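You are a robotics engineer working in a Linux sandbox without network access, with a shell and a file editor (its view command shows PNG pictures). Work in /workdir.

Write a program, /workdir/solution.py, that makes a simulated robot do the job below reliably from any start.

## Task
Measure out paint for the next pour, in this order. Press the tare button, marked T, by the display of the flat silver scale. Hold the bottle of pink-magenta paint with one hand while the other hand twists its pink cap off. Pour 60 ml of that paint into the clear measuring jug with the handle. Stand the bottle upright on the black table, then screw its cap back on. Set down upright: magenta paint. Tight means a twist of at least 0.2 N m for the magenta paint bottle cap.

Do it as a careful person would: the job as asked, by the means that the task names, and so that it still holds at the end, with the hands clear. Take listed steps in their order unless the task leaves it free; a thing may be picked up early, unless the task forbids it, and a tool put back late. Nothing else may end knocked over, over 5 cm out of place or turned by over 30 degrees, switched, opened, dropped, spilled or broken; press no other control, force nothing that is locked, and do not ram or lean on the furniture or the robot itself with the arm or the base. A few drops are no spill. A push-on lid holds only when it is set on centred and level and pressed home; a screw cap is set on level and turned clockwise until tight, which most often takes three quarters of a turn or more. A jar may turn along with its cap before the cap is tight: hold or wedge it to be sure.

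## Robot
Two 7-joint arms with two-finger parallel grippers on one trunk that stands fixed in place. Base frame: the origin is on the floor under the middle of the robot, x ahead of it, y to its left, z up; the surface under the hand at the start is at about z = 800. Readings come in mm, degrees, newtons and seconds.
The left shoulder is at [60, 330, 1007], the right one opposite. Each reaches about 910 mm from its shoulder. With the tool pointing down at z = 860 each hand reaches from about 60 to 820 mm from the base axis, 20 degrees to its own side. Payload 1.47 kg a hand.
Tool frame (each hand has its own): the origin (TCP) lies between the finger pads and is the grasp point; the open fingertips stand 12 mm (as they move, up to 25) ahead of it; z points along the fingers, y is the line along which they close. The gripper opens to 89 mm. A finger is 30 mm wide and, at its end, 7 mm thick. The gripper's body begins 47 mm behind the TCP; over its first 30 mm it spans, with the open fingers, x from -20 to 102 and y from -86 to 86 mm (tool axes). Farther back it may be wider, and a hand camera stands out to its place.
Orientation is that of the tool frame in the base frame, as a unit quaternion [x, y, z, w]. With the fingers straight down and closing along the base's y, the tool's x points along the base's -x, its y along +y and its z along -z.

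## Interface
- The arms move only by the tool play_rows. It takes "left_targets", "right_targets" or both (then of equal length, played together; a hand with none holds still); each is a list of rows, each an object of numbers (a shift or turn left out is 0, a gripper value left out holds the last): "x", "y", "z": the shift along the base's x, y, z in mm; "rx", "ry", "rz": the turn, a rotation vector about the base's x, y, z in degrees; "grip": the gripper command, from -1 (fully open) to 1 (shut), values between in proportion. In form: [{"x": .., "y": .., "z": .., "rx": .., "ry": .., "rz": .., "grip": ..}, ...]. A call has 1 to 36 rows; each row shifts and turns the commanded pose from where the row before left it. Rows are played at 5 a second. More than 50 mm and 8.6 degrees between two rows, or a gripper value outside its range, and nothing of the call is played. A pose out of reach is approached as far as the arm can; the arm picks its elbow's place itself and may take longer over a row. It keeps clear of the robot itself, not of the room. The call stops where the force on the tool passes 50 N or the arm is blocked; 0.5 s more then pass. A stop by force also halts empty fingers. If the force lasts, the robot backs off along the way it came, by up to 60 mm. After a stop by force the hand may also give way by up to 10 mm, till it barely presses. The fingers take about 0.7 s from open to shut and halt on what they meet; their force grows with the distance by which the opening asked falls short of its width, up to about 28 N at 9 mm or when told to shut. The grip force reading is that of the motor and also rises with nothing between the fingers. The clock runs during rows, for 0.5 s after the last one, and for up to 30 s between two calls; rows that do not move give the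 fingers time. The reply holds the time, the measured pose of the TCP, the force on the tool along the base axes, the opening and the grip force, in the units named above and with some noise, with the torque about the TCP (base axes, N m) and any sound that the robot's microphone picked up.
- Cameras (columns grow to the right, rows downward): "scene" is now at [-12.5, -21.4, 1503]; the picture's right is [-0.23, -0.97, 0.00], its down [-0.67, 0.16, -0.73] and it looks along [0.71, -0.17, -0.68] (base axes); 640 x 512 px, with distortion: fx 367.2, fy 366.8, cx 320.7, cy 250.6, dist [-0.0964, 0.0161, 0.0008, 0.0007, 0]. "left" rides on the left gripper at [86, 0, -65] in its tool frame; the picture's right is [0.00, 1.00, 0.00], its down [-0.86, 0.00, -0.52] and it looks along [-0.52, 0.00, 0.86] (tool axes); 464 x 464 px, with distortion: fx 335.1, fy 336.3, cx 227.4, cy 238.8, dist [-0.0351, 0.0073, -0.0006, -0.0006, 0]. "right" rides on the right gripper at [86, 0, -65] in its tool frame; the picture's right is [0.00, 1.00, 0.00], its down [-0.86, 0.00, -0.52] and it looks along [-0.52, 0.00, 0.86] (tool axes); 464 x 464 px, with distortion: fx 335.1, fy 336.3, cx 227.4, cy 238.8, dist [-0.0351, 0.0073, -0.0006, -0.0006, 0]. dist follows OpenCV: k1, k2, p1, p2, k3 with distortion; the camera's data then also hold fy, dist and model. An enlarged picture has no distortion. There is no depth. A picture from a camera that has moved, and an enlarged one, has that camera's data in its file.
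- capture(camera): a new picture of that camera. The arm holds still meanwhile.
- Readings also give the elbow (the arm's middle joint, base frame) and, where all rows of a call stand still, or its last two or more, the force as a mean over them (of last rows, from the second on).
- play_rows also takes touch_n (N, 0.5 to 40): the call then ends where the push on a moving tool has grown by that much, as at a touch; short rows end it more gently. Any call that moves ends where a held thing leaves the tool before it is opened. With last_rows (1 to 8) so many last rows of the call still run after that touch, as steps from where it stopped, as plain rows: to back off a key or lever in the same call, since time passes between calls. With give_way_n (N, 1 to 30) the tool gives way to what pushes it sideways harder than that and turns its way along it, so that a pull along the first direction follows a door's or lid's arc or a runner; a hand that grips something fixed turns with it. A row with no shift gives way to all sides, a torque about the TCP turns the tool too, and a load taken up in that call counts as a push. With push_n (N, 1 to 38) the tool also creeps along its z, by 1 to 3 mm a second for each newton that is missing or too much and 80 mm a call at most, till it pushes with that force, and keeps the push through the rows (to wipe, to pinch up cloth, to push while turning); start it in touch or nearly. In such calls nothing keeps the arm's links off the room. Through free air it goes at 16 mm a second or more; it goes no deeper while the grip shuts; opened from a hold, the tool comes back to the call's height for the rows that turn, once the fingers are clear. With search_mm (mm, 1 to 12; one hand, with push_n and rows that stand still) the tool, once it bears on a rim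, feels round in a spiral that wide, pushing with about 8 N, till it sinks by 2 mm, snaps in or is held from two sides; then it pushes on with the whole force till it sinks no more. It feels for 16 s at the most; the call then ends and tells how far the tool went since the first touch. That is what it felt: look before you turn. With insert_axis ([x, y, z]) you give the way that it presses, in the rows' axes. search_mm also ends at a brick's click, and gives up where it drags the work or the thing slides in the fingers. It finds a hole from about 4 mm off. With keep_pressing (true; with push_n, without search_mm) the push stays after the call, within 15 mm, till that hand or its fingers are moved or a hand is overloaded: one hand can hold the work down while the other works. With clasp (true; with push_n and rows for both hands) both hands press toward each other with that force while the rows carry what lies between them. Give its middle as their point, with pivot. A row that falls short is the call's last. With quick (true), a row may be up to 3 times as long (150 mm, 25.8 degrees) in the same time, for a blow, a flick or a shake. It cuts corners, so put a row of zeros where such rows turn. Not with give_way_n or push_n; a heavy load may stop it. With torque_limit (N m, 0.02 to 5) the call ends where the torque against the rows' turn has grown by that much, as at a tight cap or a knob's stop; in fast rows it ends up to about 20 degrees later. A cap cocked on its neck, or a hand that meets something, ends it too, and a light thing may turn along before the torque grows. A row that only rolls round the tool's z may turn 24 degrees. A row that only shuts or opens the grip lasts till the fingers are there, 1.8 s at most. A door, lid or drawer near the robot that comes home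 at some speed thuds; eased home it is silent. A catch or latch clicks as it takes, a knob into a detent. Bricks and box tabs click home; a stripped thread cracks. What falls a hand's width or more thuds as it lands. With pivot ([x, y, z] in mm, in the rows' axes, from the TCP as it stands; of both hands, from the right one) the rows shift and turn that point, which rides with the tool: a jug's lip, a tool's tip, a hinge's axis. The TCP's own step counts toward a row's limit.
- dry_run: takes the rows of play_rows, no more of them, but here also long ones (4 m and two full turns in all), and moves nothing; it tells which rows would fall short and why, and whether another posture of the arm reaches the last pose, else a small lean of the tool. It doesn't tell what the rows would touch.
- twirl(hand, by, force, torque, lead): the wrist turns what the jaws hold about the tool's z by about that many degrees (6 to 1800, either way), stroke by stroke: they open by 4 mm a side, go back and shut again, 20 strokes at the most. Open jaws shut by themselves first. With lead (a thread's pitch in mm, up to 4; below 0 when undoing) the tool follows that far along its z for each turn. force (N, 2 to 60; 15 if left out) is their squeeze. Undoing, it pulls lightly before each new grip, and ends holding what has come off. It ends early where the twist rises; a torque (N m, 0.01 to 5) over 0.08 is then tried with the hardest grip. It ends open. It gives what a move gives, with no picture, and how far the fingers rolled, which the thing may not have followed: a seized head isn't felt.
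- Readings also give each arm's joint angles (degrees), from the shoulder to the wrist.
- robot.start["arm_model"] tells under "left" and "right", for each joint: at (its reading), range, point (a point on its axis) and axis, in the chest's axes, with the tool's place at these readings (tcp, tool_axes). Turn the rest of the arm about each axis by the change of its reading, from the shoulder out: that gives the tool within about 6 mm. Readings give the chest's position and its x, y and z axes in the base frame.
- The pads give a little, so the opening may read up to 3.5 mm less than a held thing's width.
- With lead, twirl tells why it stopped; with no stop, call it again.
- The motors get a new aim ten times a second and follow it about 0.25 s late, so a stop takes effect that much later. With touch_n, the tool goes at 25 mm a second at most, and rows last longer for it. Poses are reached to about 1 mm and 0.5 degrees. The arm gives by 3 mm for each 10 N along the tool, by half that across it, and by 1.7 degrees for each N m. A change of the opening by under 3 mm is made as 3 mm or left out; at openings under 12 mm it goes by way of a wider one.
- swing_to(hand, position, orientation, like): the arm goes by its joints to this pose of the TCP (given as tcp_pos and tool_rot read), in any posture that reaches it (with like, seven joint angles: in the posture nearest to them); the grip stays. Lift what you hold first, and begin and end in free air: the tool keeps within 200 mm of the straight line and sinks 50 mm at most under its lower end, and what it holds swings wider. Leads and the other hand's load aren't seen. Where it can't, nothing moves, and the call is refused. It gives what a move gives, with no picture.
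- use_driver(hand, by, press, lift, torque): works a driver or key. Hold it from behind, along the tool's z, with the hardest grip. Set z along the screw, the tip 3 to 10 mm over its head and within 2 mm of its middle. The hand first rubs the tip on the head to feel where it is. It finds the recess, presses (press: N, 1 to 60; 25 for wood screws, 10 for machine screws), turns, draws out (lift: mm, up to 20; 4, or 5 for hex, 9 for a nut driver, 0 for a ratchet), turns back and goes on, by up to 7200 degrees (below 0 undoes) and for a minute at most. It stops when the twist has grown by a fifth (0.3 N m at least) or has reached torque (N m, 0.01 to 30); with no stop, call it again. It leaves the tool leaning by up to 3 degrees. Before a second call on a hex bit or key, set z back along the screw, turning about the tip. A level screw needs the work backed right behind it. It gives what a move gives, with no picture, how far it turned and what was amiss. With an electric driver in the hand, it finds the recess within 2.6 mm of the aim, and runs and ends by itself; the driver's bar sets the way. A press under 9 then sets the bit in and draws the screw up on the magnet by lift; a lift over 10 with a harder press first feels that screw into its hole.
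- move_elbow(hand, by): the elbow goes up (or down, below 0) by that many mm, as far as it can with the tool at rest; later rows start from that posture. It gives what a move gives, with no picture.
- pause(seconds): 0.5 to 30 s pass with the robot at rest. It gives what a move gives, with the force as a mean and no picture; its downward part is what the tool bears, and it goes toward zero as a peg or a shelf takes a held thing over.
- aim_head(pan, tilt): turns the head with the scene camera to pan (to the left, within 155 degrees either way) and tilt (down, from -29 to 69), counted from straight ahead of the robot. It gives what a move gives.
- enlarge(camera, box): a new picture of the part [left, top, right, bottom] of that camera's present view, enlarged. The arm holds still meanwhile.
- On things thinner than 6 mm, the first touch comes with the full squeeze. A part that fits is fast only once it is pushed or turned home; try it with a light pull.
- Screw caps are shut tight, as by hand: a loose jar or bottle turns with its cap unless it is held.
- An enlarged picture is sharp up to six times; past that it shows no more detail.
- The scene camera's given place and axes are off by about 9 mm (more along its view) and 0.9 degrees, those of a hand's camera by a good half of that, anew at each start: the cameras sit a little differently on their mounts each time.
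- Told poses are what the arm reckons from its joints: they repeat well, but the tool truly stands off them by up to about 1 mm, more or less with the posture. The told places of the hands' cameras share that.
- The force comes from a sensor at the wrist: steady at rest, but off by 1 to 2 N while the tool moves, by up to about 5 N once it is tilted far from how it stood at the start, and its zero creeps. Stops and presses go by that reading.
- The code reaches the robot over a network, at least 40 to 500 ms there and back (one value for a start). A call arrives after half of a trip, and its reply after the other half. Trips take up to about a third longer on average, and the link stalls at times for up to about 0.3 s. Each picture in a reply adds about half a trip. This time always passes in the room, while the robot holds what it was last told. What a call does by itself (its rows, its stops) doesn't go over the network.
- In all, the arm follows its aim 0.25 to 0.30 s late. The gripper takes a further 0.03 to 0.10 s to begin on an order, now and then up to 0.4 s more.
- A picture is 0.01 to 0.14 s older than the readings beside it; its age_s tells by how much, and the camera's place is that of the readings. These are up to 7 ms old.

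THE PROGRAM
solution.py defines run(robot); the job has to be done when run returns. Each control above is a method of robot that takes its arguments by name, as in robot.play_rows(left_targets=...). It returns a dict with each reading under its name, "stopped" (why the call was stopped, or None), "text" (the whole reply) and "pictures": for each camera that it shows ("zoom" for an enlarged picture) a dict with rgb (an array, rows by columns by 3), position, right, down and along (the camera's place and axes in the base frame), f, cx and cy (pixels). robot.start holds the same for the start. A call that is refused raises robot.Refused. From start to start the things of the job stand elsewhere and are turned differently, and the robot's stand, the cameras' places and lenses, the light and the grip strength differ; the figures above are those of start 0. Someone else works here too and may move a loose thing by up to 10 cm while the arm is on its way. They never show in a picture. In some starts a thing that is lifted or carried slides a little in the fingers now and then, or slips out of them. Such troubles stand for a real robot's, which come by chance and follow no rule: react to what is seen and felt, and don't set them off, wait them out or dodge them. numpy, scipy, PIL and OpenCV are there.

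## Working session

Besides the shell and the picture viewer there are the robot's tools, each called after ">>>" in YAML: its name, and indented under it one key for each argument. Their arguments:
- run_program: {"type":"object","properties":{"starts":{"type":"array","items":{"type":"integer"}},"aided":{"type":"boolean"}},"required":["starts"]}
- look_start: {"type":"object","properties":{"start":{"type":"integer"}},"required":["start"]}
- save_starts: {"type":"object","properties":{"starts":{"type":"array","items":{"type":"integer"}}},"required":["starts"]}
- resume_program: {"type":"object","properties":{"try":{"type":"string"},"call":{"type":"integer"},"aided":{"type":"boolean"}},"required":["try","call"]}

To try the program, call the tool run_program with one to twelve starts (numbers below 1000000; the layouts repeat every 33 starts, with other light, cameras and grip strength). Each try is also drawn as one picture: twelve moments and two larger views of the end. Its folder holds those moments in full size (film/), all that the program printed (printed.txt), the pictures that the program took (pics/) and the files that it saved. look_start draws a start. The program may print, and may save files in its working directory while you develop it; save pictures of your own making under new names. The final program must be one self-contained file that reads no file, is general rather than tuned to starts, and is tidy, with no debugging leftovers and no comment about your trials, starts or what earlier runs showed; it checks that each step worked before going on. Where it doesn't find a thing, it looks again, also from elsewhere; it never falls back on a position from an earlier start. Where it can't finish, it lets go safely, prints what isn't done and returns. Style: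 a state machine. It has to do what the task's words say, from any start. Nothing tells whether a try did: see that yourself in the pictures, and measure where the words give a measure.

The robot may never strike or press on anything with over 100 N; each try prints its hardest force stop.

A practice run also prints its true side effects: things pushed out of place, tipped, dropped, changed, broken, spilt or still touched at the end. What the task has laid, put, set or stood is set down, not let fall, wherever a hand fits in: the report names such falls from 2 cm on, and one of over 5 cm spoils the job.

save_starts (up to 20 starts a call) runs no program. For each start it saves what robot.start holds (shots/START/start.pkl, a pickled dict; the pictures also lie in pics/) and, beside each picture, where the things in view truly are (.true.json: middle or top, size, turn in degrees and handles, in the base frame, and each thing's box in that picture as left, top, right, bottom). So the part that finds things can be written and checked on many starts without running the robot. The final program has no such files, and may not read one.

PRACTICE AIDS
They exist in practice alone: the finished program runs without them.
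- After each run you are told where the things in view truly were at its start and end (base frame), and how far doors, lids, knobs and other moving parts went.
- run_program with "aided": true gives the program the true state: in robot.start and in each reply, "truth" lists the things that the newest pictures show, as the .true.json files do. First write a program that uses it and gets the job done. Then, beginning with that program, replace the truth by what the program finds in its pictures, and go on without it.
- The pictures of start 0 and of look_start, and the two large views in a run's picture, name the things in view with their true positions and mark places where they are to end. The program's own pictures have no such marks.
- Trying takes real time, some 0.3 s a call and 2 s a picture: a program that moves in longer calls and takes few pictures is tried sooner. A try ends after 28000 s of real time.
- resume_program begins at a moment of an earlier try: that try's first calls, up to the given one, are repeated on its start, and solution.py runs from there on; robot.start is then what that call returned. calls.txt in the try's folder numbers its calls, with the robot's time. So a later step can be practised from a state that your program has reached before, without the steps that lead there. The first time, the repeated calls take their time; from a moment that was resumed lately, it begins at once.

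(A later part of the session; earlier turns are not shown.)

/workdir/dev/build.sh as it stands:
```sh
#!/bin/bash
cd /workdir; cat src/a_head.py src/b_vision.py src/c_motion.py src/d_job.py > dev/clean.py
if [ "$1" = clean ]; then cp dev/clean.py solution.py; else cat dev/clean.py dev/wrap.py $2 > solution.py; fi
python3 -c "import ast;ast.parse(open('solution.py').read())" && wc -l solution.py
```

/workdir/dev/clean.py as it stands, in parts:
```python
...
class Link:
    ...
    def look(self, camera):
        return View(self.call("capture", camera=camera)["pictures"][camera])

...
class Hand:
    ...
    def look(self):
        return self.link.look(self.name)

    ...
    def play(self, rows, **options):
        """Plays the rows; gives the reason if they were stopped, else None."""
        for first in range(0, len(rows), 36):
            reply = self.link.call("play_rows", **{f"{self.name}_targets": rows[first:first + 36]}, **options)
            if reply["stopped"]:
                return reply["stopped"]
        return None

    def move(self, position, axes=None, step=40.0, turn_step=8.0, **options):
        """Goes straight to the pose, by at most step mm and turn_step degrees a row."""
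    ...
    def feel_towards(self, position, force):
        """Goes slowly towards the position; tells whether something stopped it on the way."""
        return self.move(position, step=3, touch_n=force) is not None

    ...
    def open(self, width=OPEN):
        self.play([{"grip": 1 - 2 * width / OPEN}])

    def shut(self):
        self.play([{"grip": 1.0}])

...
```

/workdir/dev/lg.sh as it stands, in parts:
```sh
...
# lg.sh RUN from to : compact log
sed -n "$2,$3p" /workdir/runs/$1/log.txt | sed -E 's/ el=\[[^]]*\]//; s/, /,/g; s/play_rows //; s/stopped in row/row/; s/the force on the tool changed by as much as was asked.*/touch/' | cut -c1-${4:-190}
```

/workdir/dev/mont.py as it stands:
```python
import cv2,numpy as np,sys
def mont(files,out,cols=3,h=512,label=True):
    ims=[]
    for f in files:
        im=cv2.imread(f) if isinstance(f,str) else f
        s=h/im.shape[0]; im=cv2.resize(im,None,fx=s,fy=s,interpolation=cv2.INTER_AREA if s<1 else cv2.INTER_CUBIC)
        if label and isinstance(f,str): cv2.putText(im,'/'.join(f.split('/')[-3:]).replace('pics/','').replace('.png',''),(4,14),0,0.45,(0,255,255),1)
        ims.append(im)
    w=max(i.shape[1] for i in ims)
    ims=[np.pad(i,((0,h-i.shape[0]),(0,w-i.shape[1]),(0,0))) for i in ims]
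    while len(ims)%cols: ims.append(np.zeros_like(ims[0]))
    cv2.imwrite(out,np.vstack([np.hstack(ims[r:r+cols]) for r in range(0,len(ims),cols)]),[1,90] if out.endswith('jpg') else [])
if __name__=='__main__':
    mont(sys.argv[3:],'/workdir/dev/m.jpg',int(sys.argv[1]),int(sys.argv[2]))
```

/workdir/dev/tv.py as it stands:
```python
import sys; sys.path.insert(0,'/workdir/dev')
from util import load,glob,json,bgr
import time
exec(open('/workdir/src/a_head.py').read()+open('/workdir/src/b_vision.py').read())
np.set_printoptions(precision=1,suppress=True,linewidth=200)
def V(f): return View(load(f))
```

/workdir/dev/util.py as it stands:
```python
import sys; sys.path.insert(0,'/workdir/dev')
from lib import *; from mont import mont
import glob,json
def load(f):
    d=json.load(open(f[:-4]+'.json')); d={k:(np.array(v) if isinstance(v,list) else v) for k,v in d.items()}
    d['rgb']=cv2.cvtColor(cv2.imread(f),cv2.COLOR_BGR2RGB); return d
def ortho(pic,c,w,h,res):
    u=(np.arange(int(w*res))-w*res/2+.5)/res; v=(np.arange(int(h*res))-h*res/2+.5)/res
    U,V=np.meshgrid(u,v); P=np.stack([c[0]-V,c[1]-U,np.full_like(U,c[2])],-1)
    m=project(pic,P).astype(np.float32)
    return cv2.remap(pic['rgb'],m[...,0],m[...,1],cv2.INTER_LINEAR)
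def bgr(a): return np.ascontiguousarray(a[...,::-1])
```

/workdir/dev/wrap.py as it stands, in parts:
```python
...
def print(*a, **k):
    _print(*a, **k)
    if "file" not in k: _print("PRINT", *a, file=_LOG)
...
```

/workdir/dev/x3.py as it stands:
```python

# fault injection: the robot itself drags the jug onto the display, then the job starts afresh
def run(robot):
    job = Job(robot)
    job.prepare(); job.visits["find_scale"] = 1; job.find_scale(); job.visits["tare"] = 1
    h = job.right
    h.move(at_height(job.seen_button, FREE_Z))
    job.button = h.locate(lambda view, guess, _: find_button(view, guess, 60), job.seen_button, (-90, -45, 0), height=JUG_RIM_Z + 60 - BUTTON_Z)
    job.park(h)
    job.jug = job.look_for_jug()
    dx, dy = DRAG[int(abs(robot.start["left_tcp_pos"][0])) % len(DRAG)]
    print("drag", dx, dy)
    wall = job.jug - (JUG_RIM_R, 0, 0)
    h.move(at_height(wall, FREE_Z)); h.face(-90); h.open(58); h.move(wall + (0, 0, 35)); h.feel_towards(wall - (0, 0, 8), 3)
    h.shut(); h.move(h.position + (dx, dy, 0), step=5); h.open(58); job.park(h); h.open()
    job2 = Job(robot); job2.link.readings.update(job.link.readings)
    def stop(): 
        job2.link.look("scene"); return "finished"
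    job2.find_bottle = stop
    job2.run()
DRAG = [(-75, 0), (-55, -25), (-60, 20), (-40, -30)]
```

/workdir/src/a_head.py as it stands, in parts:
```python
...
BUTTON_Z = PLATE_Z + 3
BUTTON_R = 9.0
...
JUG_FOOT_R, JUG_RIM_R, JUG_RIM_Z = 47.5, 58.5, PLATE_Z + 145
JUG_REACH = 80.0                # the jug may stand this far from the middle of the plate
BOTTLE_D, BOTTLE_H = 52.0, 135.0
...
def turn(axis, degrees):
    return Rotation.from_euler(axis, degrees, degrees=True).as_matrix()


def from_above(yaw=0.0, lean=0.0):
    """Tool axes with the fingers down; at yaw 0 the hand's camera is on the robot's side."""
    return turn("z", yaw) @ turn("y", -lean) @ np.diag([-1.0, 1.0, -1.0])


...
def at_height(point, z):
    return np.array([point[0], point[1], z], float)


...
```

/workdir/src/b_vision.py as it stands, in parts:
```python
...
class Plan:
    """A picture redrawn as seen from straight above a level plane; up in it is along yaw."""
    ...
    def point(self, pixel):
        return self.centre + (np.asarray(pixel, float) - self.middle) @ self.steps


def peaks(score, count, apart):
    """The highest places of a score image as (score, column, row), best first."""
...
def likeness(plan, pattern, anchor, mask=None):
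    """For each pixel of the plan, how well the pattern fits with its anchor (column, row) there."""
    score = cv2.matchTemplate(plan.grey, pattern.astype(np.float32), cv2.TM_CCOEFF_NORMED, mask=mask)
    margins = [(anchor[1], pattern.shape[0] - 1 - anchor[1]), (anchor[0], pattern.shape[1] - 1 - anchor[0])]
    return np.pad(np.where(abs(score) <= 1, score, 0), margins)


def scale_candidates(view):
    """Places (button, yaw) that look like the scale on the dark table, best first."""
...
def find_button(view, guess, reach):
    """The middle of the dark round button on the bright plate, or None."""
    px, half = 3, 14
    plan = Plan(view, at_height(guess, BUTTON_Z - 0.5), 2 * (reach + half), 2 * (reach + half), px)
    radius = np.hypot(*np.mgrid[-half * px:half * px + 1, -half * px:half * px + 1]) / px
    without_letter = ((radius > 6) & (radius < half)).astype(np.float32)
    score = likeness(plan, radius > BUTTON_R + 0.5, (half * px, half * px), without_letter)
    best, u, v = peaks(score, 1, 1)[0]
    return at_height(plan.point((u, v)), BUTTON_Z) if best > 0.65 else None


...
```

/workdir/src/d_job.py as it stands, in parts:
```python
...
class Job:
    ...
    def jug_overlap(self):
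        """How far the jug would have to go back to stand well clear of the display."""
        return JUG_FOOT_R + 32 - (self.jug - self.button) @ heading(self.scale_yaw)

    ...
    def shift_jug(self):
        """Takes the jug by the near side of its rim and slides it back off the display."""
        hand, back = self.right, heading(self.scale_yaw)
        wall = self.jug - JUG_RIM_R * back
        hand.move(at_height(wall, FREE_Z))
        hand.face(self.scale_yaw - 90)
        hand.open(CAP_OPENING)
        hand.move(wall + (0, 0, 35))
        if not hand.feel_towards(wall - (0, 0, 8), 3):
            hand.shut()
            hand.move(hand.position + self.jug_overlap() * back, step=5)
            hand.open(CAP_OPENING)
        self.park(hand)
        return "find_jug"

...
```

View /workdir/dev/m.jpg

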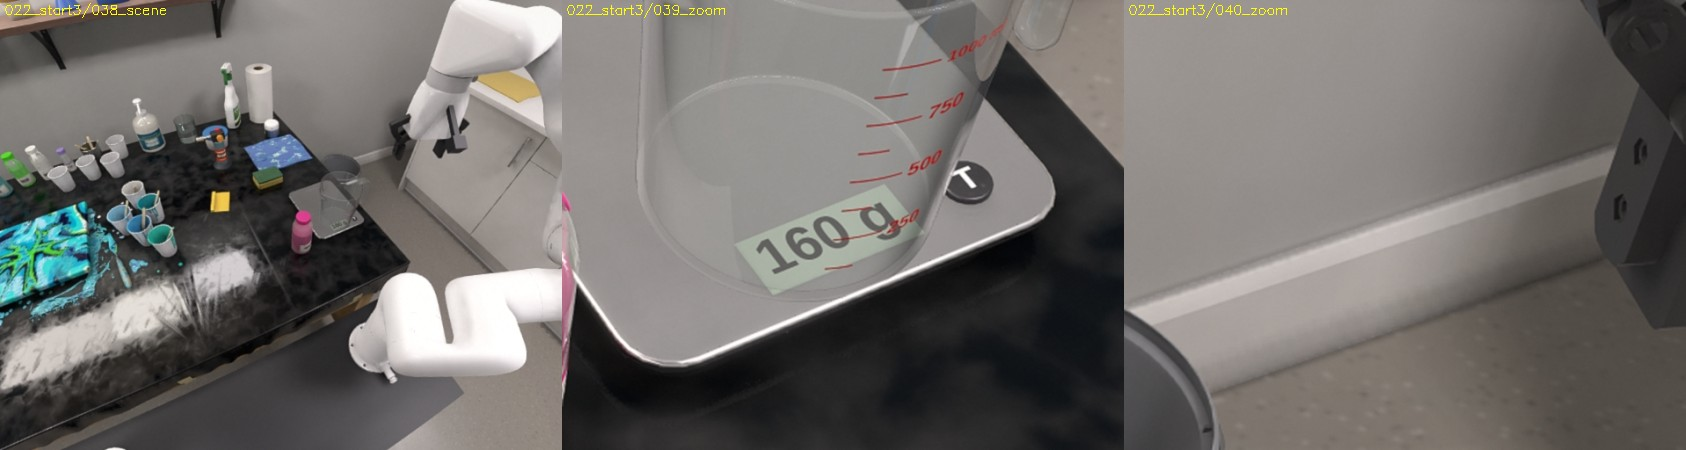

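```bash
cd /workdir && cat > dev/t10.py <<'EOF'
exec(open('/workdir/dev/tv.py').read())
for run in ('022_start3','022_start4','022_start2'):
    fs=sorted(glob.glob(f'/workdir/runs/{run}/pics/*.png'))
    sc=[i for i,f in enumerate(fs) if 'scene' in f]
    i=sc[2]
    v=V(fs[i]); c=scale_candidates(v); print(run,c)
    z=V(fs[i+1]); guess=c[0][0]
    for reach in (20,30):
        px, half = 3, 14
        plan = Plan(z, at_height(guess, BUTTON_Z - 0.5), 2 * (reach + half), 2 * (reach + half), px)
        radius = np.hypot(*np.mgrid[-half * px:half * px + 1, -half * px:half * px + 1]) / px
        m = ((radius > 6) & (radius < half)).astype(np.float32)
        score = likeness(plan, radius > BUTTON_R + 0.5, (half * px, half * px), m)
        print([(round(b,2),plan.point((u,w))) for b,u,w in peaks(score,2,30)])
EOF
python3 dev/t10.py
```

```text
022_start3 [(array([ 399., -473.,  818.]), 0), (array([ 675.7, -806.4,  818. ]), 30), (array([ -22. , -479.3,  818. ]), -20)]
[(0.53, array([ 395.8, -485.5,  820.5])), (0.28, array([ 383.8, -453.2,  820.5]))]
[(0.53, array([ 395.8, -485.5,  820.5])), (0.32, array([ 425.8, -500.2,  820.5]))]
022_start4 [(array([ 381., -473.,  818.]), 0), (array([ 633.8, -787.5,  818. ]), 25), (array([-39.5, -11.5, 818. ]), 30)]
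[(0.64, array([ 378.2, -472.2,  820.5])), (0.22, array([ 377.5, -462.2,  820.5]))]
[(0.64, array([ 378.2, -472.2,  820.5])), (0.36, array([ 405.8, -486.2,  820.5]))]
022_start2 [(array([ 461., -529.,  818.]), 0), (array([ -23. , -470.4,  818. ]), -20), (array([ 495.4, -580.6,  818. ]), 25)]
[(0.71, array([ 457.5, -536.8,  820.5])), (0.24, array([ 472.5, -532.2,  820.5]))]
[(0.71, array([ 457.5, -536.8,  820.5])), (0.41, array([ 454.2, -502.5,  820.5]))]
```

```bash
cd /workdir && python3 - <<'EOF'
p='src/d_job.py'; s=open(p).read()
s=s.replace('''        hand.move(wall + (0, 0, 35))
        if not hand.feel_towards(wall - (0, 0, 8), 3):
            hand.shut()
            hand.move(hand.position + self.jug_overlap() * back, step=5)
''','''        hand.move(wall + (0, 0, 35), turn("z", self.scale_yaw) @ turn("y", -JUG_FLARE) @ from_above(-90))
        if not hand.feel_towards(wall - (0, 0, 8), 3):
            hand.shut()
            hand.move(hand.position + min(self.jug_overlap(), 44) * back + (0, 0, 2), step=5)
''')
open(p,'w').write(s)
p='src/a_head.py'; s=open(p).read()
s=s.replace('''JUG_REACH = 80.0 ''','''JUG_FLARE = 4.3                 # the slope of its wall
JUG_REACH = 80.0 ''',1)
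open(p,'w').write(s)
p='src/b_vision.py'; s=open(p).read()
s=s.replace("BUTTON_Z) if best > 0.65 else None","BUTTON_Z) if best > 0.5 else None")
open(p,'w').write(s)
p='dev/x3.py'; s=open(p).read()
s=s.replace("DRAG = [(-75, 0), (-55, -25), (-60, 20), (-40, -30)]","DRAG = [(-72, 10), (-50, -20), (-60, 20), (-45, -15)]").replace("    def stop(): \n        job2.link.look(\"scene\"); return \"finished\"\n    job2.find_bottle = stop\n","")
open(p,'w').write(s)
EOF
dev/build.sh dev dev/x3.py
```

```text
1140 solution.py
```

>>> run_program:
  starts: [3,28,30,31]
  aided: true

```text
start 3: the program ran to its end; ended at 501 s after 343 calls; force stops 0; side effects: none; picture: runs/023_start3/film.png
truly, at the start (base frame, mm): scale tare button middle [394.0, -485.0, 819.0], slid to -0.0 (shut 0.0, open 2.0); magenta paint bottle middle [386.0, -290.0, 867.0], turned -61.0 degrees; measuring jug middle [498.0, -445.0, 890.0], turned -90.0 degrees; painting table middle [700.0, 400.0, 400.0], turned -90.0 degrees; magenta paint bottle cap middle [386.0, -290.0, 931.0], turned -61.0 degrees; aqua stirring stick middle [541.0, 62.0, 853.0], turned -107.0 degrees; aqua paint cup middle [545.0, 73.0, 840.0], turned -90.0 degrees
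truly, at the end (base frame, mm): scale tare button middle [394.0, -485.0, 819.0], slid to -0.0 (shut 0.0, open 2.0); magenta paint bottle middle [370.0, 25.0, 867.0], turned -66.0 degrees; measuring jug middle [467.0, -433.0, 890.0], turned -91.0 degrees; painting table middle [700.0, 400.0, 400.0], turned -90.0 degrees; magenta paint bottle cap middle [370.0, 25.0, 931.0], turned 33.0 degrees; aqua stirring stick middle [541.0, 62.0, 853.0], turned -107.0 degrees; aqua paint cup middle [545.0, 73.0, 840.0], turned -90.0 degrees; blue stirring stick middle [629.0, 117.0, 856.0], turned -35.0 degrees; blue paint cup middle [612.0, 124.0, 840.0], turned -90.0 degrees; painting spatula middle [581.0, 222.0, 810.0], turned -169.0 degrees; teal stirring stick middle [695.0, 73.0, 853.0], turned -77.0 degrees; teal paint cup middle [693.0, 84.0, 840.0], turned -90.0 degrees; plastic paint spreader middle [670.0, -130.0, 804.0], turned -20.0 degrees
truly, parts that move: scale tare button slides from 0 (shut) to 2 (open) mm: -0 at the start, -0 to 2 on the way, -0 at the end
drag -72 10
find scale: the scale isn't in sight
check tare: the display reads 160
The scale shows 61 g of paint.
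The job is done.

start 28: the program ran to its end; ended at 467 s after 278 calls; force stops 0; side effects: none; picture: runs/023_start28/film.png
truly, at the start (base frame, mm): scale tare button middle [444.0, -435.0, 819.0], slid to -0.0 (shut 0.0, open 2.0); magenta paint bottle middle [545.0, -170.0, 867.0], turned 70.0 degrees; measuring jug middle [548.0, -395.0, 890.0], turned -90.0 degrees; painting table middle [750.0, 450.0, 400.0], turned -90.0 degrees; magenta paint bottle cap middle [545.0, -170.0, 931.0], turned 70.0 degrees
truly, at the end (base frame, mm): scale tare button middle [444.0, -435.0, 819.0], slid to -0.0 (shut 0.0, open 2.0); magenta paint bottle middle [419.0, 74.0, 867.0], turned 80.0 degrees; measuring jug middle [534.0, -373.0, 890.0], turned -90.0 degrees; painting table middle [750.0, 450.0, 400.0], turned -90.0 degrees; magenta paint bottle cap middle [419.0, 74.0, 931.0], turned -177.0 degrees; aqua paint cup middle [595.0, 123.0, 840.0], turned -90.0 degrees; blue stirring stick middle [679.0, 167.0, 856.0], turned -35.0 degrees; blue paint cup middle [662.0, 174.0, 840.0], turned -90.0 degrees; painting spatula middle [631.0, 272.0, 810.0], turned -169.0 degrees; teal stirring stick middle [745.0, 123.0, 853.0], turned -77.0 degrees; teal paint cup middle [743.0, 134.0, 840.0], turned -90.0 degrees
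truly, parts that move: scale tare button slides from 0 (shut) to 2 (open) mm: -0 at the start, -0 to 1 on the way, -0 at the end; torch gas knob turns from 0 (shut) to 90 (open) degrees: 0 at the start, 0 to 0 on the way, 0 at the end; torch igniter slides from 0 (shut) to 5 (open) mm: -0 at the start, -0 to -0 on the way, -0 at the end
drag -50 -20
The scale shows 59 g of paint.
The job is done.

start 30: the program ran to its end; ended at 487 s after 350 calls; force stops 0; side effects: none; picture: runs/023_start30/film.png
truly, at the start (base frame, mm): scale tare button middle [394.0, -435.0, 819.0], slid to -0.0 (shut 0.0, open 2.0); magenta paint bottle middle [378.0, -238.0, 867.0], turned -140.0 degrees; measuring jug middle [498.0, -395.0, 890.0], turned -90.0 degrees; painting table middle [700.0, 450.0, 400.0], turned -90.0 degrees; magenta paint bottle cap middle [378.0, -238.0, 931.0], turned -140.0 degrees; aqua stirring stick middle [541.0, 112.0, 853.0], turned -107.0 degrees
truly, at the end (base frame, mm): scale tare button middle [394.0, -435.0, 819.0], slid to -0.0 (shut 0.0, open 2.0); magenta paint bottle middle [370.0, 74.0, 867.0], turned -156.0 degrees; measuring jug middle [466.0, -382.0, 890.0], turned -103.0 degrees; painting table middle [700.0, 450.0, 400.0], turned -90.0 degrees; magenta paint bottle cap middle [370.0, 74.0, 931.0], turned -39.0 degrees; aqua paint cup middle [545.0, 123.0, 840.0], turned -90.0 degrees; blue stirring stick middle [629.0, 167.0, 856.0], turned -35.0 degrees; blue paint cup middle [612.0, 174.0, 840.0], turned -90.0 degrees; painting spatula middle [581.0, 272.0, 810.0], turned -169.0 degrees; teal stirring stick middle [695.0, 123.0, 853.0], turned -77.0 degrees; teal paint cup middle [693.0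, 134.0, 840.0], turned -90.0 degrees
truly, parts that move: scale tare button slides from 0 (shut) to 2 (open) mm: -0 at the start, -0 to 1.1 on the way, -0 at the end
drag -72 10
find scale: the scale isn't in sight
check tare: the display reads 160
The scale shows 59 g of paint.
The job is done.

start 31: the program ran to its end; ended at 215 s after 162 calls; force stops 0; side effects: jug was pushed out of place; picture: runs/023_start31/film.png
truly, at the start (base frame, mm): scale tare button middle [394.0, -435.0, 819.0], slid to -0.0 (shut 0.0, open 2.0); magenta paint bottle middle [341.0, -106.0, 867.0], turned -61.0 degrees; measuring jug middle [498.0, -395.0, 890.0], turned -90.0 degrees; painting table middle [700.0, 450.0, 400.0], turned -90.0 degrees; magenta paint bottle cap middle [341.0, -106.0, 931.0], turned -61.0 degrees; aqua stirring stick middle [541.0, 112.0, 853.0], turned -107.0 degrees; aqua paint cup middle [545.0, 123.0, 840.0], turned -90.0 degrees
truly, at the end (base frame, mm): scale tare button middle [394.0, -435.0, 819.0], slid to -0.0 (shut 0.0, open 2.0); magenta paint bottle middle [341.0, -106.0, 867.0], turned -61.0 degrees; measuring jug middle [395.0, -388.0, 890.0], turned -82.0 degrees; painting table middle [700.0, 450.0, 400.0], turned -90.0 degrees; painting spatula middle [581.0, 272.0, 810.0], turned -169.0 degrees; aqua stirring stick middle [541.0, 112.0, 853.0], turned -107.0 degrees
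truly, parts that move: scale tare button slides from 0 (shut) to 2 (open) mm: -0 at the start, -0 to -0 on the way, -0 at the end; torch gas knob turns from 0 (shut) to 90 (open) degrees: 0 at the start, 0 to 0 on the way, 0 at the end; torch igniter slides from 0 (shut) to 5 (open) mm: -0 at the start, -0 to -0 on the way, -0 at the end
drag -50 -20
find scale: the scale isn't in sight
tare: the hand's camera doesn't find the button
tare: the hand's camera doesn't find the button
tare: the hand's camera doesn't find the button
find scale: the scale isn't in sight
tare: the hand's camera doesn't find the button
prepare: it was tried too often
Not done: press the tare button; twist the cap off; pour the paint; stand the bottle on the table; screw the cap back on
```

```bash
cd /workdir && for r in 28 31; do grep "find_jug ->\|find_button ->\|LOCATE" runs/023_start$r/log.txt | sed 's/^ *//' | head -32 | tr '\n' ';'; echo; echo; done; ls runs/023_start31/pics | grep right.png | tr '\n' ' '; python3 dev/mont.py 4 400 $(ls runs/023_start31/pics/*right.png | sed -n '2,9p')
```

```text
find_button -> [ 439.2 -417.5  821. ];find_button -> [ 444.3 -433.   821. ];find_button -> [ 443.  -433.3  821. ];find_button -> [ 443.  -434.7  821. ];LOCATE -> [ 444.4 -434.5  821. ];find_jug -> [ 543.2 -364.5  963. ];find_button -> [ 439.2 -417.5  821. ];find_button -> [ 444.  -433.3  821. ];find_button -> [ 443.7 -433.7  821. ];find_button -> [ 442.7 -435.   821. ];LOCATE -> [ 444.3 -434.8  821. ];find_jug -> [ 529.2 -342.5  963. ];LOCATE -> [ 545.2 -170.   938. ];LOCATE -> [421.4  75.3 938. ];find_jug -> [ 529.2 -342.5  963. ];find_jug -> [ 529.2 -342.5  963. ];LOCATE -> [390.2 275.9 815. ];

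find_button -> [ 397.5 -446.8  821. ];find_button -> [ 388.7 -427.3  821. ];find_button -> [ 385.3 -433.3  821. ];find_button -> [ 386.  -440.7  821. ];LOCATE -> [ 394.1 -435.3  821. ];find_jug -> [ 503.5 -389.8  963. ];find_button -> None;find_button -> None;find_button -> None;find_button -> None;find_button -> None;find_button -> None;find_button -> None;find_button -> None;find_button -> [791.9 -22.8 821. ];find_button -> None;find_button -> None;find_button -> None;find_button -> None;find_button -> None;find_button -> [ -22.7 -487.   821. ];find_button -> None;find_button -> None;find_button -> None;LOCATE -> None;find_button -> None;find_button -> None;find_button -> [ -22.7 -485.3  821. ];find_button -> None;find_button -> None;find_button -> None;LOCATE -> None;

000_right.png 010_right.png 012_right.png 014_right.png 068_right.png 071_right.png 074_right.png 088_right.png 091_right.png 094_right.png 118_right.png 120_right.png 124_right.png 126_right.png 128_right.png 132_right.png 134_right.png 136_right.png 138_right.png 173_right.png 176_right.png 178_right.png 
```

View /workdir/dev/m.jpg

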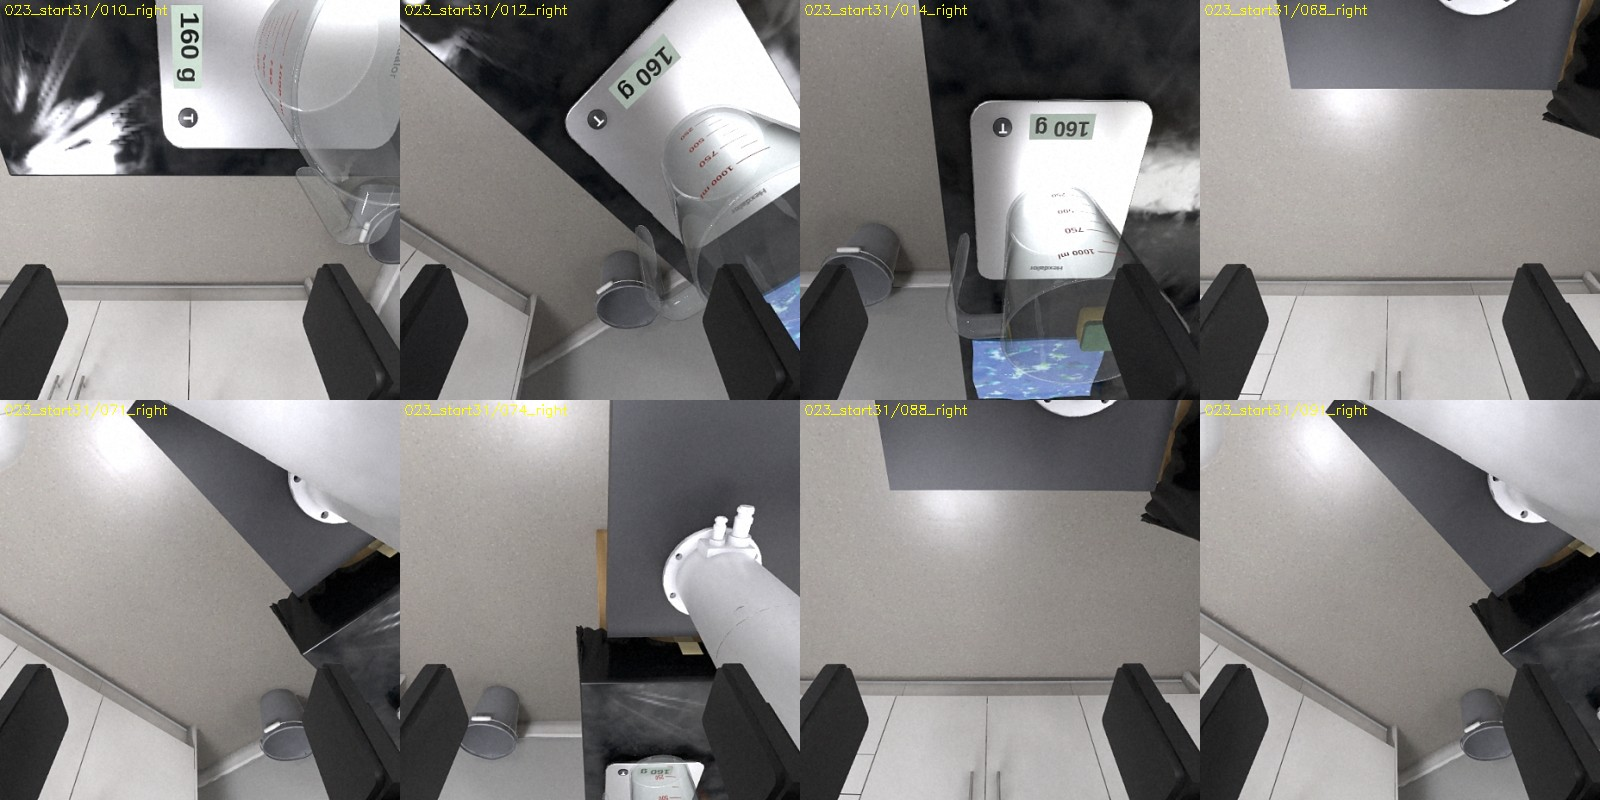

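```bash
cd /workdir && for r in 28 31; do sed -n 23,36p runs/023_start$r/log.txt | sed -E 's/ el=\[[^]]*\]//; s/, /,/g; s/ q=\[[^]]*\]//; s/\[tle.*//; s/play_rows //; s/stopped in row/row/' | cut -c1-130; done; python3 dev/mont.py 4 400 runs/023_start31/pics/*_zoom.png 2>/dev/null >/dev/null; python3 dev/mont.py 3 450 $(ls runs/023_start31/pics/*zoom.png | sed -n '2,3p') $(ls runs/023_start31/pics/*scene.png | sed -n '3p')
```

```text
      find_jug -> [ 543.2 -364.5  963. ]
PRINT drag -50 -20
17 t=23.7  R p=[491.1,-381.3,1120.5] w=88.9 g=0.1 F=[0.3,-0.7,-0.2] 
18 t=25.6 face R p=[490.4,-381.4,1119.4] w=88.9 g=0.1 F=[0.0,0.1,-0.2] 
19 t=27.0 open R p=[490.7,-381.6,1119.4] w=58.1 g=0.1 F=[0.0,0.1,-0.4] 
20 t=28.6  R p=[490.2,-381.5,998.5] w=58.1 g=0.0 F=[0.3,-0.6,0.1] 
21 t=32.4 feel_towards R p=[490.5,-381.5,955.1] w=58.1 g=0.0 F=[-0.1,-0.1,-0.1] 
22 t=33.8 shut R p=[492.0,-381.3,957.8] w=5.9 g=27.9 F=[0.3,-0.3,4.3] 
23 t=36.8  R p=[442.1,-400.5,957.2] w=5.9 g=27.4 F=[1.3,0.5,2.3] 
24 t=38.2 open R p=[440.3,-401.0,954.6] w=57.7 g=0.0 F=[0.1,0.1,-0.5] 
25 t=40.3 park>go_to_height R p=[440.4,-400.3,1120.1] w=57.7 g=0.0 F=[0.2,-0.1,-0.3] 
26 t=42.8 park>swing swing_to R p=[299.7,-519.8,1129.6] w=57.7 g=0.1 F=[0.0,0.5,-0.3] 
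27 t=44.2 open R p=[299.9,-520.1,1130.0] w=88.5 g=0.0 F=[0.2,-0.1,-0.1] 
28 t=46.0 prepare>park>swing swing_to L p=[330.0,300.5,1200.3] w=88.9 g=0.0 F=[-0.1,0.0,0.1] 
      find_jug -> [ 503.5 -389.8  963. ]
PRINT drag -50 -20
17 t=23.2  R p=[442.5,-378.2,1119.7] w=88.8 g=0.1 F=[-0.2,-0.5,0.0] 
18 t=25.1 face R p=[442.4,-377.5,1119.3] w=88.8 g=0.1 F=[0.2,0.0,0.1] 
19 t=26.6 open R p=[442.4,-377.7,1119.3] w=58.1 g=0.0 F=[0.1,0.0,0.1] 
20 t=28.2  R p=[441.4,-378.1,997.8] w=58.1 g=0.0 F=[0.3,-0.2,0.3] 
21 t=32.1 feel_towards R p=[441.7,-378.4,954.3] w=58.1 g=0.1 F=[0.2,-0.1,0.2] 
22 t=33.6 shut R p=[441.6,-378.3,954.3] w=0.0 g=22.0 F=[0.1,-0.3,0.1] 
23 t=36.7  R p=[392.0,-397.5,954.8] w=0.0 g=21.9 F=[0.5,0.1,0.2] 
24 t=38.4 open R p=[392.3,-397.4,954.8] w=57.5 g=0.0 F=[0.4,0.0,0.2] 
25 t=40.4 park>go_to_height R p=[391.6,-398.4,1119.5] w=57.5 g=0.2 F=[0.1,-0.6,0.1] 
26 t=42.9 park>swing swing_to R p=[299.9,-520.3,1129.9] w=57.5 g=0.0 F=[0.1,-0.5,-0.1] 
27 t=44.4 open R p=[299.7,-519.7,1129.5] w=88.8 g=0.0 F=[0.2,-0.1,0.2] 
28 t=45.5 prepare>park>swing swing_to L p=[329.9,300.2,1199.7] w=88.8 g=0.0 F=[0.1,-0.3,0.0] 
```

View /workdir/dev/m.jpg

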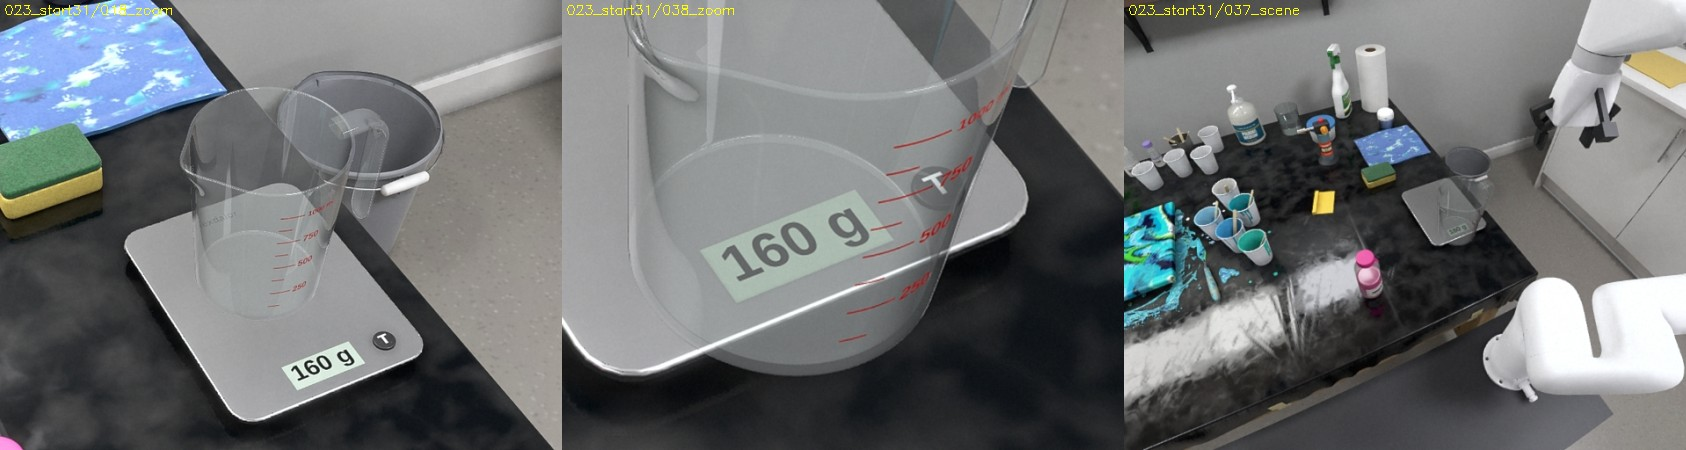

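```bash
cd /workdir && cat > dev/t10.py <<'EOF'
exec(open('/workdir/dev/tv.py').read().replace("open('/workdir/src/b_vision.py').read())","open('/workdir/src/b_vision.py').read().replace('distinct.append((button, yaw))','distinct.append(((*button[:2],score), yaw))'))"))
T=[];F=[]
for run in sorted(glob.glob('/workdir/runs/01[89]_*')+glob.glob('/workdir/runs/02[23]_*')):
    fs=sorted(glob.glob(f'{run}/pics/*scene.png'))[1:(2 if '/01' in run else 6)]
    for f in fs:
        c=scale_candidates(V(f))
        for (x,y,s),yaw in c:
            true=370<x<470 and -560<y<-410
            (T if true else F).append((round(s,2),f[14:-10],round(x),round(y),yaw))
print(sorted(T)[:14]); print(sorted(T)[len(T)//2],len(T)); print(sorted(F)[::-1][:8])
EOF
python3 dev/t10.py; python3 dev/mont.py 3 400 $(ls runs/023_start28/pics/*zoom.png | sed -n '2,4p')
```

```text
[(0.99, '018_start1/pics/005', 374, -436, -30), (0.99, '018_start12/pics/005', 451, -530, 30), (0.99, '019_start21/pics/004', 441, -540, 25), (0.99, '022_start1/pics/005', 374, -436, -30), (0.99, '022_start1/pics/128', 453, -549, 30), (1.0, '019_start15/pics/005', 396, -509, 20), (1.01, '022_start1/pics/078', 449, -552, 25), (1.02, '018_start9/pics/005', 442, -542, 25), (1.02, '022_start1/pics/044', 449, -552, 25), (1.04, '022_start1/pics/165', 445, -549, 25), (1.05, '018_start8/pics/004', 409, -519, 20), (1.05, '023_start3/pics/039', 397, -487, 0), (1.06, '018_start26/pics/005', 460, -525, 15), (1.07, '023_start3/pics/044', 401, -489, 0)]
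(1.37, '019_start25/pics/005', 419, -497, 0) 71
[(1.96, '022_start4/pics/053', 648, -673, 15), (1.96, '022_start2/pics/052', 480, -764, 25), (1.93, '022_start4/pics/053', 833, -717, 25), (1.93, '022_start3/pics/053', 758, -720, 20), (1.65, '023_start30/pics/052', 744, -685, 20), (1.65, '023_start30/pics/052', 550, -653, 10), (1.65, '022_start4/pics/053', 729, -680, 20), (1.52, '018_start11/pics/004', 429, -409, 0)]
```

View /workdir/dev/m.jpg

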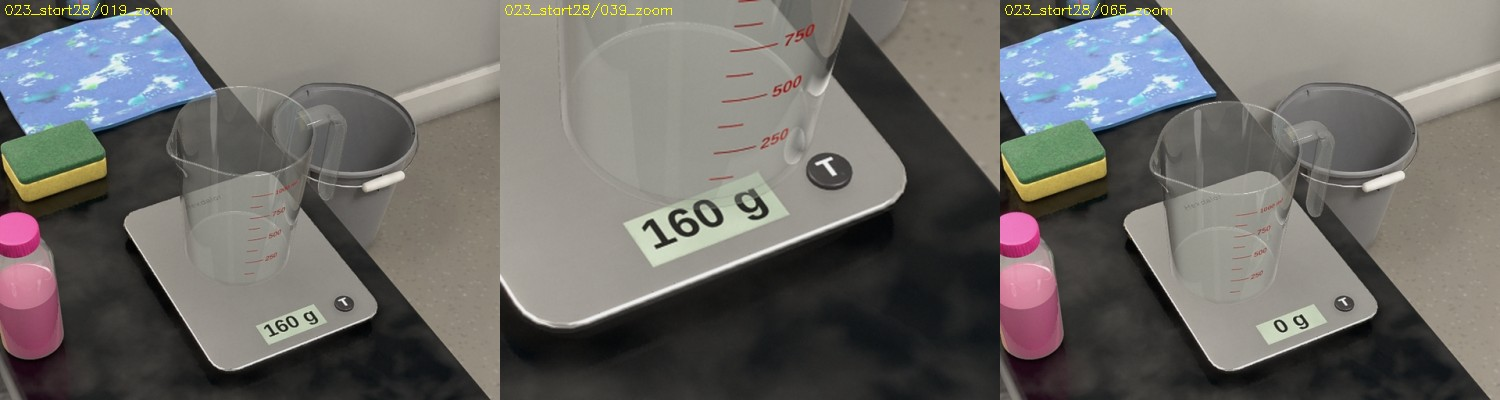

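```bash
cd /workdir && grep " tare" runs/023_start28/log.txt | grep -v capture | sed -E 's/ el=\[[^]]*\]//; s/, /,/g; s/ q=\[[^]]*\]//; s/\[tle.*//; s/play_rows //; s/stopped in row/row/' | cut -c1-130; cat > solution.py <<'EOF'
def run(robot):
    def jug(r): return [t["centre"] for t in r.get("truth",[]) if t["name"]=="measuring jug"]
    print(robot.start["right_tcp_pos"], jug(robot.capture(camera="right")))
    for i in range(9):
        r=robot.play_rows(right_targets=[{"x":38.8/63,"y":3.3/63,"z":-182/63}]*7)
        print(r["right_tcp_pos"], r["right_ft_force"], jug(robot.capture(camera="right")))
EOF
grep -n "tare>shut" runs/023_start28/log.txt | cut -c1-30
```

```text
33 t=51.5 tare R p=[439.5,-417.3,1119.8] w=88.5 g=0.1 F=[0.0,-0.5,-0.2] 
34 t=52.9 tare>locate R p=[438.9,-417.5,1023.2] w=88.9 g=0.3 F=[-0.3,0.2,-0.2] 
35 t=54.7 tare>locate>face R p=[439.0,-418.0,1023.0] w=88.5 g=0.1 F=[0.2,-0.3,-0.3] 
37 t=56.8 tare>locate>face R p=[438.9,-417.9,1023.4] w=88.9 g=0.0 F=[0.0,-0.1,0.2] 
39 t=58.6 tare>locate>face R p=[439.7,-417.9,1022.7] w=88.5 g=0.0 F=[0.0,0.0,-0.5] 
41 t=60.6 tare>shut R p=[439.8,-417.6,1023.1] w=0.0 g=22.8 F=[0.2,-0.1,-0.3] 
42 t=62.6 tare R p=[408.3,-436.9,1042.6] w=0.0 g=22.3 F=[-0.5,-0.2,0.1] 
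43 t=71.5 tare>feel_towards R p=[429.6,-437.9,938.5] w=0.0 g=23.2 F=[-0.6,-0.1,0.3] 
44 t=77.6 tare>feel_towards R p=[445.1,-437.9,863.7] w=0.0 g=23.1 F=[-0.9,0.1,0.2] 
45 t=78.7 tare R p=[446.7,-434.4,862.6] w=0.0 g=22.9 F=[-0.9,-0.5,0.4] 
46 t=83.0 tare R p=[449.2,-434.3,845.8] w=0.0 g=22.2 F=[-1.5,0.1,3.5] STOP row 16 (right hand): the force on the tool changed by a
47 t=83.9 tare R p=[446.3,-434.6,860.6] w=0.0 g=23.0 F=[-0.8,0.1,0.4] 
48 t=85.7 tare R p=[408.2,-437.4,1044.5] w=0.0 g=23.0 F=[-1.0,-0.1,0.2] 
49 t=87.3 tare>open R p=[408.4,-437.5,1044.2] w=88.9 g=0.1 F=[-0.7,0.2,0.4] 
50 t=88.7 tare>park>go_to_height R p=[408.8,-437.3,1120.2] w=88.9 g=0.0 F=[-0.9,-0.2,0.0] 
51 t=90.2 tare>park>swing swing_to R p=[299.8,-520.3,1130.6] w=88.9 g=0.1 F=[0.3,0.1,-0.2] 
55:41 t=60.6 tare>shut play_ro
```

>>> resume_program:
  try: "023_start28"
  call: 42
  aided: true

```text
start 28: the program ran to its end; ended at 88 s after 19 calls; force stops 0; side effects: none; picture: runs/024_start28/film.png
truly, at the start (base frame, mm): scale tare button middle [444.0, -435.0, 819.0], slid to -0.0 (shut 0.0, open 2.0); magenta paint bottle middle [545.0, -170.0, 867.0], turned 70.0 degrees; measuring jug middle [548.0, -395.0, 890.0], turned -90.0 degrees; painting table middle [750.0, 450.0, 400.0], turned -90.0 degrees; magenta paint bottle cap middle [545.0, -170.0, 931.0], turned 70.0 degrees
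truly, at the end (base frame, mm): scale tare button middle [444.0, -435.0, 819.0], slid to -0.0 (shut 0.0, open 2.0); magenta paint bottle middle [545.0, -170.0, 867.0], turned 70.0 degrees; measuring jug middle [534.0, -373.0, 890.0], turned -90.0 degrees; painting table middle [750.0, 450.0, 400.0], turned -90.0 degrees; scale middle [530.0, -380.0, 809.0], turned -90.0 degrees; magenta paint bottle cap middle [545.0, -170.0, 931.0], turned 70.0 degrees; sponge middle [746.0, -270.0, 816.0]; rag middle [882.0, -372.0, 803.0], its own corners [[781.0, -264.0, 803.0], [786.0, -481.0, 803.0], [976.0, -478.0, 803.0], [971.0, -261.0, 804.0]], 100% lying open
truly, parts that move: scale tare button slides from 0 (shut) to 2 (open) mm: -0 at the start, -0 to -0 on the way, -0 at the end
[408.4, -436.8, 1042.6] [[534.0, -373.0, 890.0]]
[412.0, -436.7, 1023.5] [-0.9, 0.1, 0.2] [[534.0, -373.0, 890.0]]
[416.3, -436.3, 1002.3] [-0.6, -0.2, 0.3] [[534.0, -373.0, 890.0]]
[420.5, -435.7, 982.6] [-0.8, 0.0, 0.8] [[534.0, -373.0, 890.0]]
[424.6, -434.7, 962.5] [-1.0, -0.1, 0.4] [[534.0, -373.0, 890.0]]
[429.2, -434.2, 942.3] [-0.8, -0.1, 0.6] [[534.0, -373.0, 890.0]]
[432.9, -433.4, 921.8] [-1.0, 0.2, 0.4] [[534.0, -373.0, 890.0]]
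[437.6, -432.2, 901.4] [-0.7, 0.0, -0.1] [[534.0, -373.0, 890.0]]
[441.1, -432.0, 881.3] [-1.1, 0.0, 0.4] [[534.0, -373.0, 890.0]]
[445.9, -431.4, 861.4] [-0.9, -0.1, 0.5] [[534.0, -373.0, 890.0]]
```

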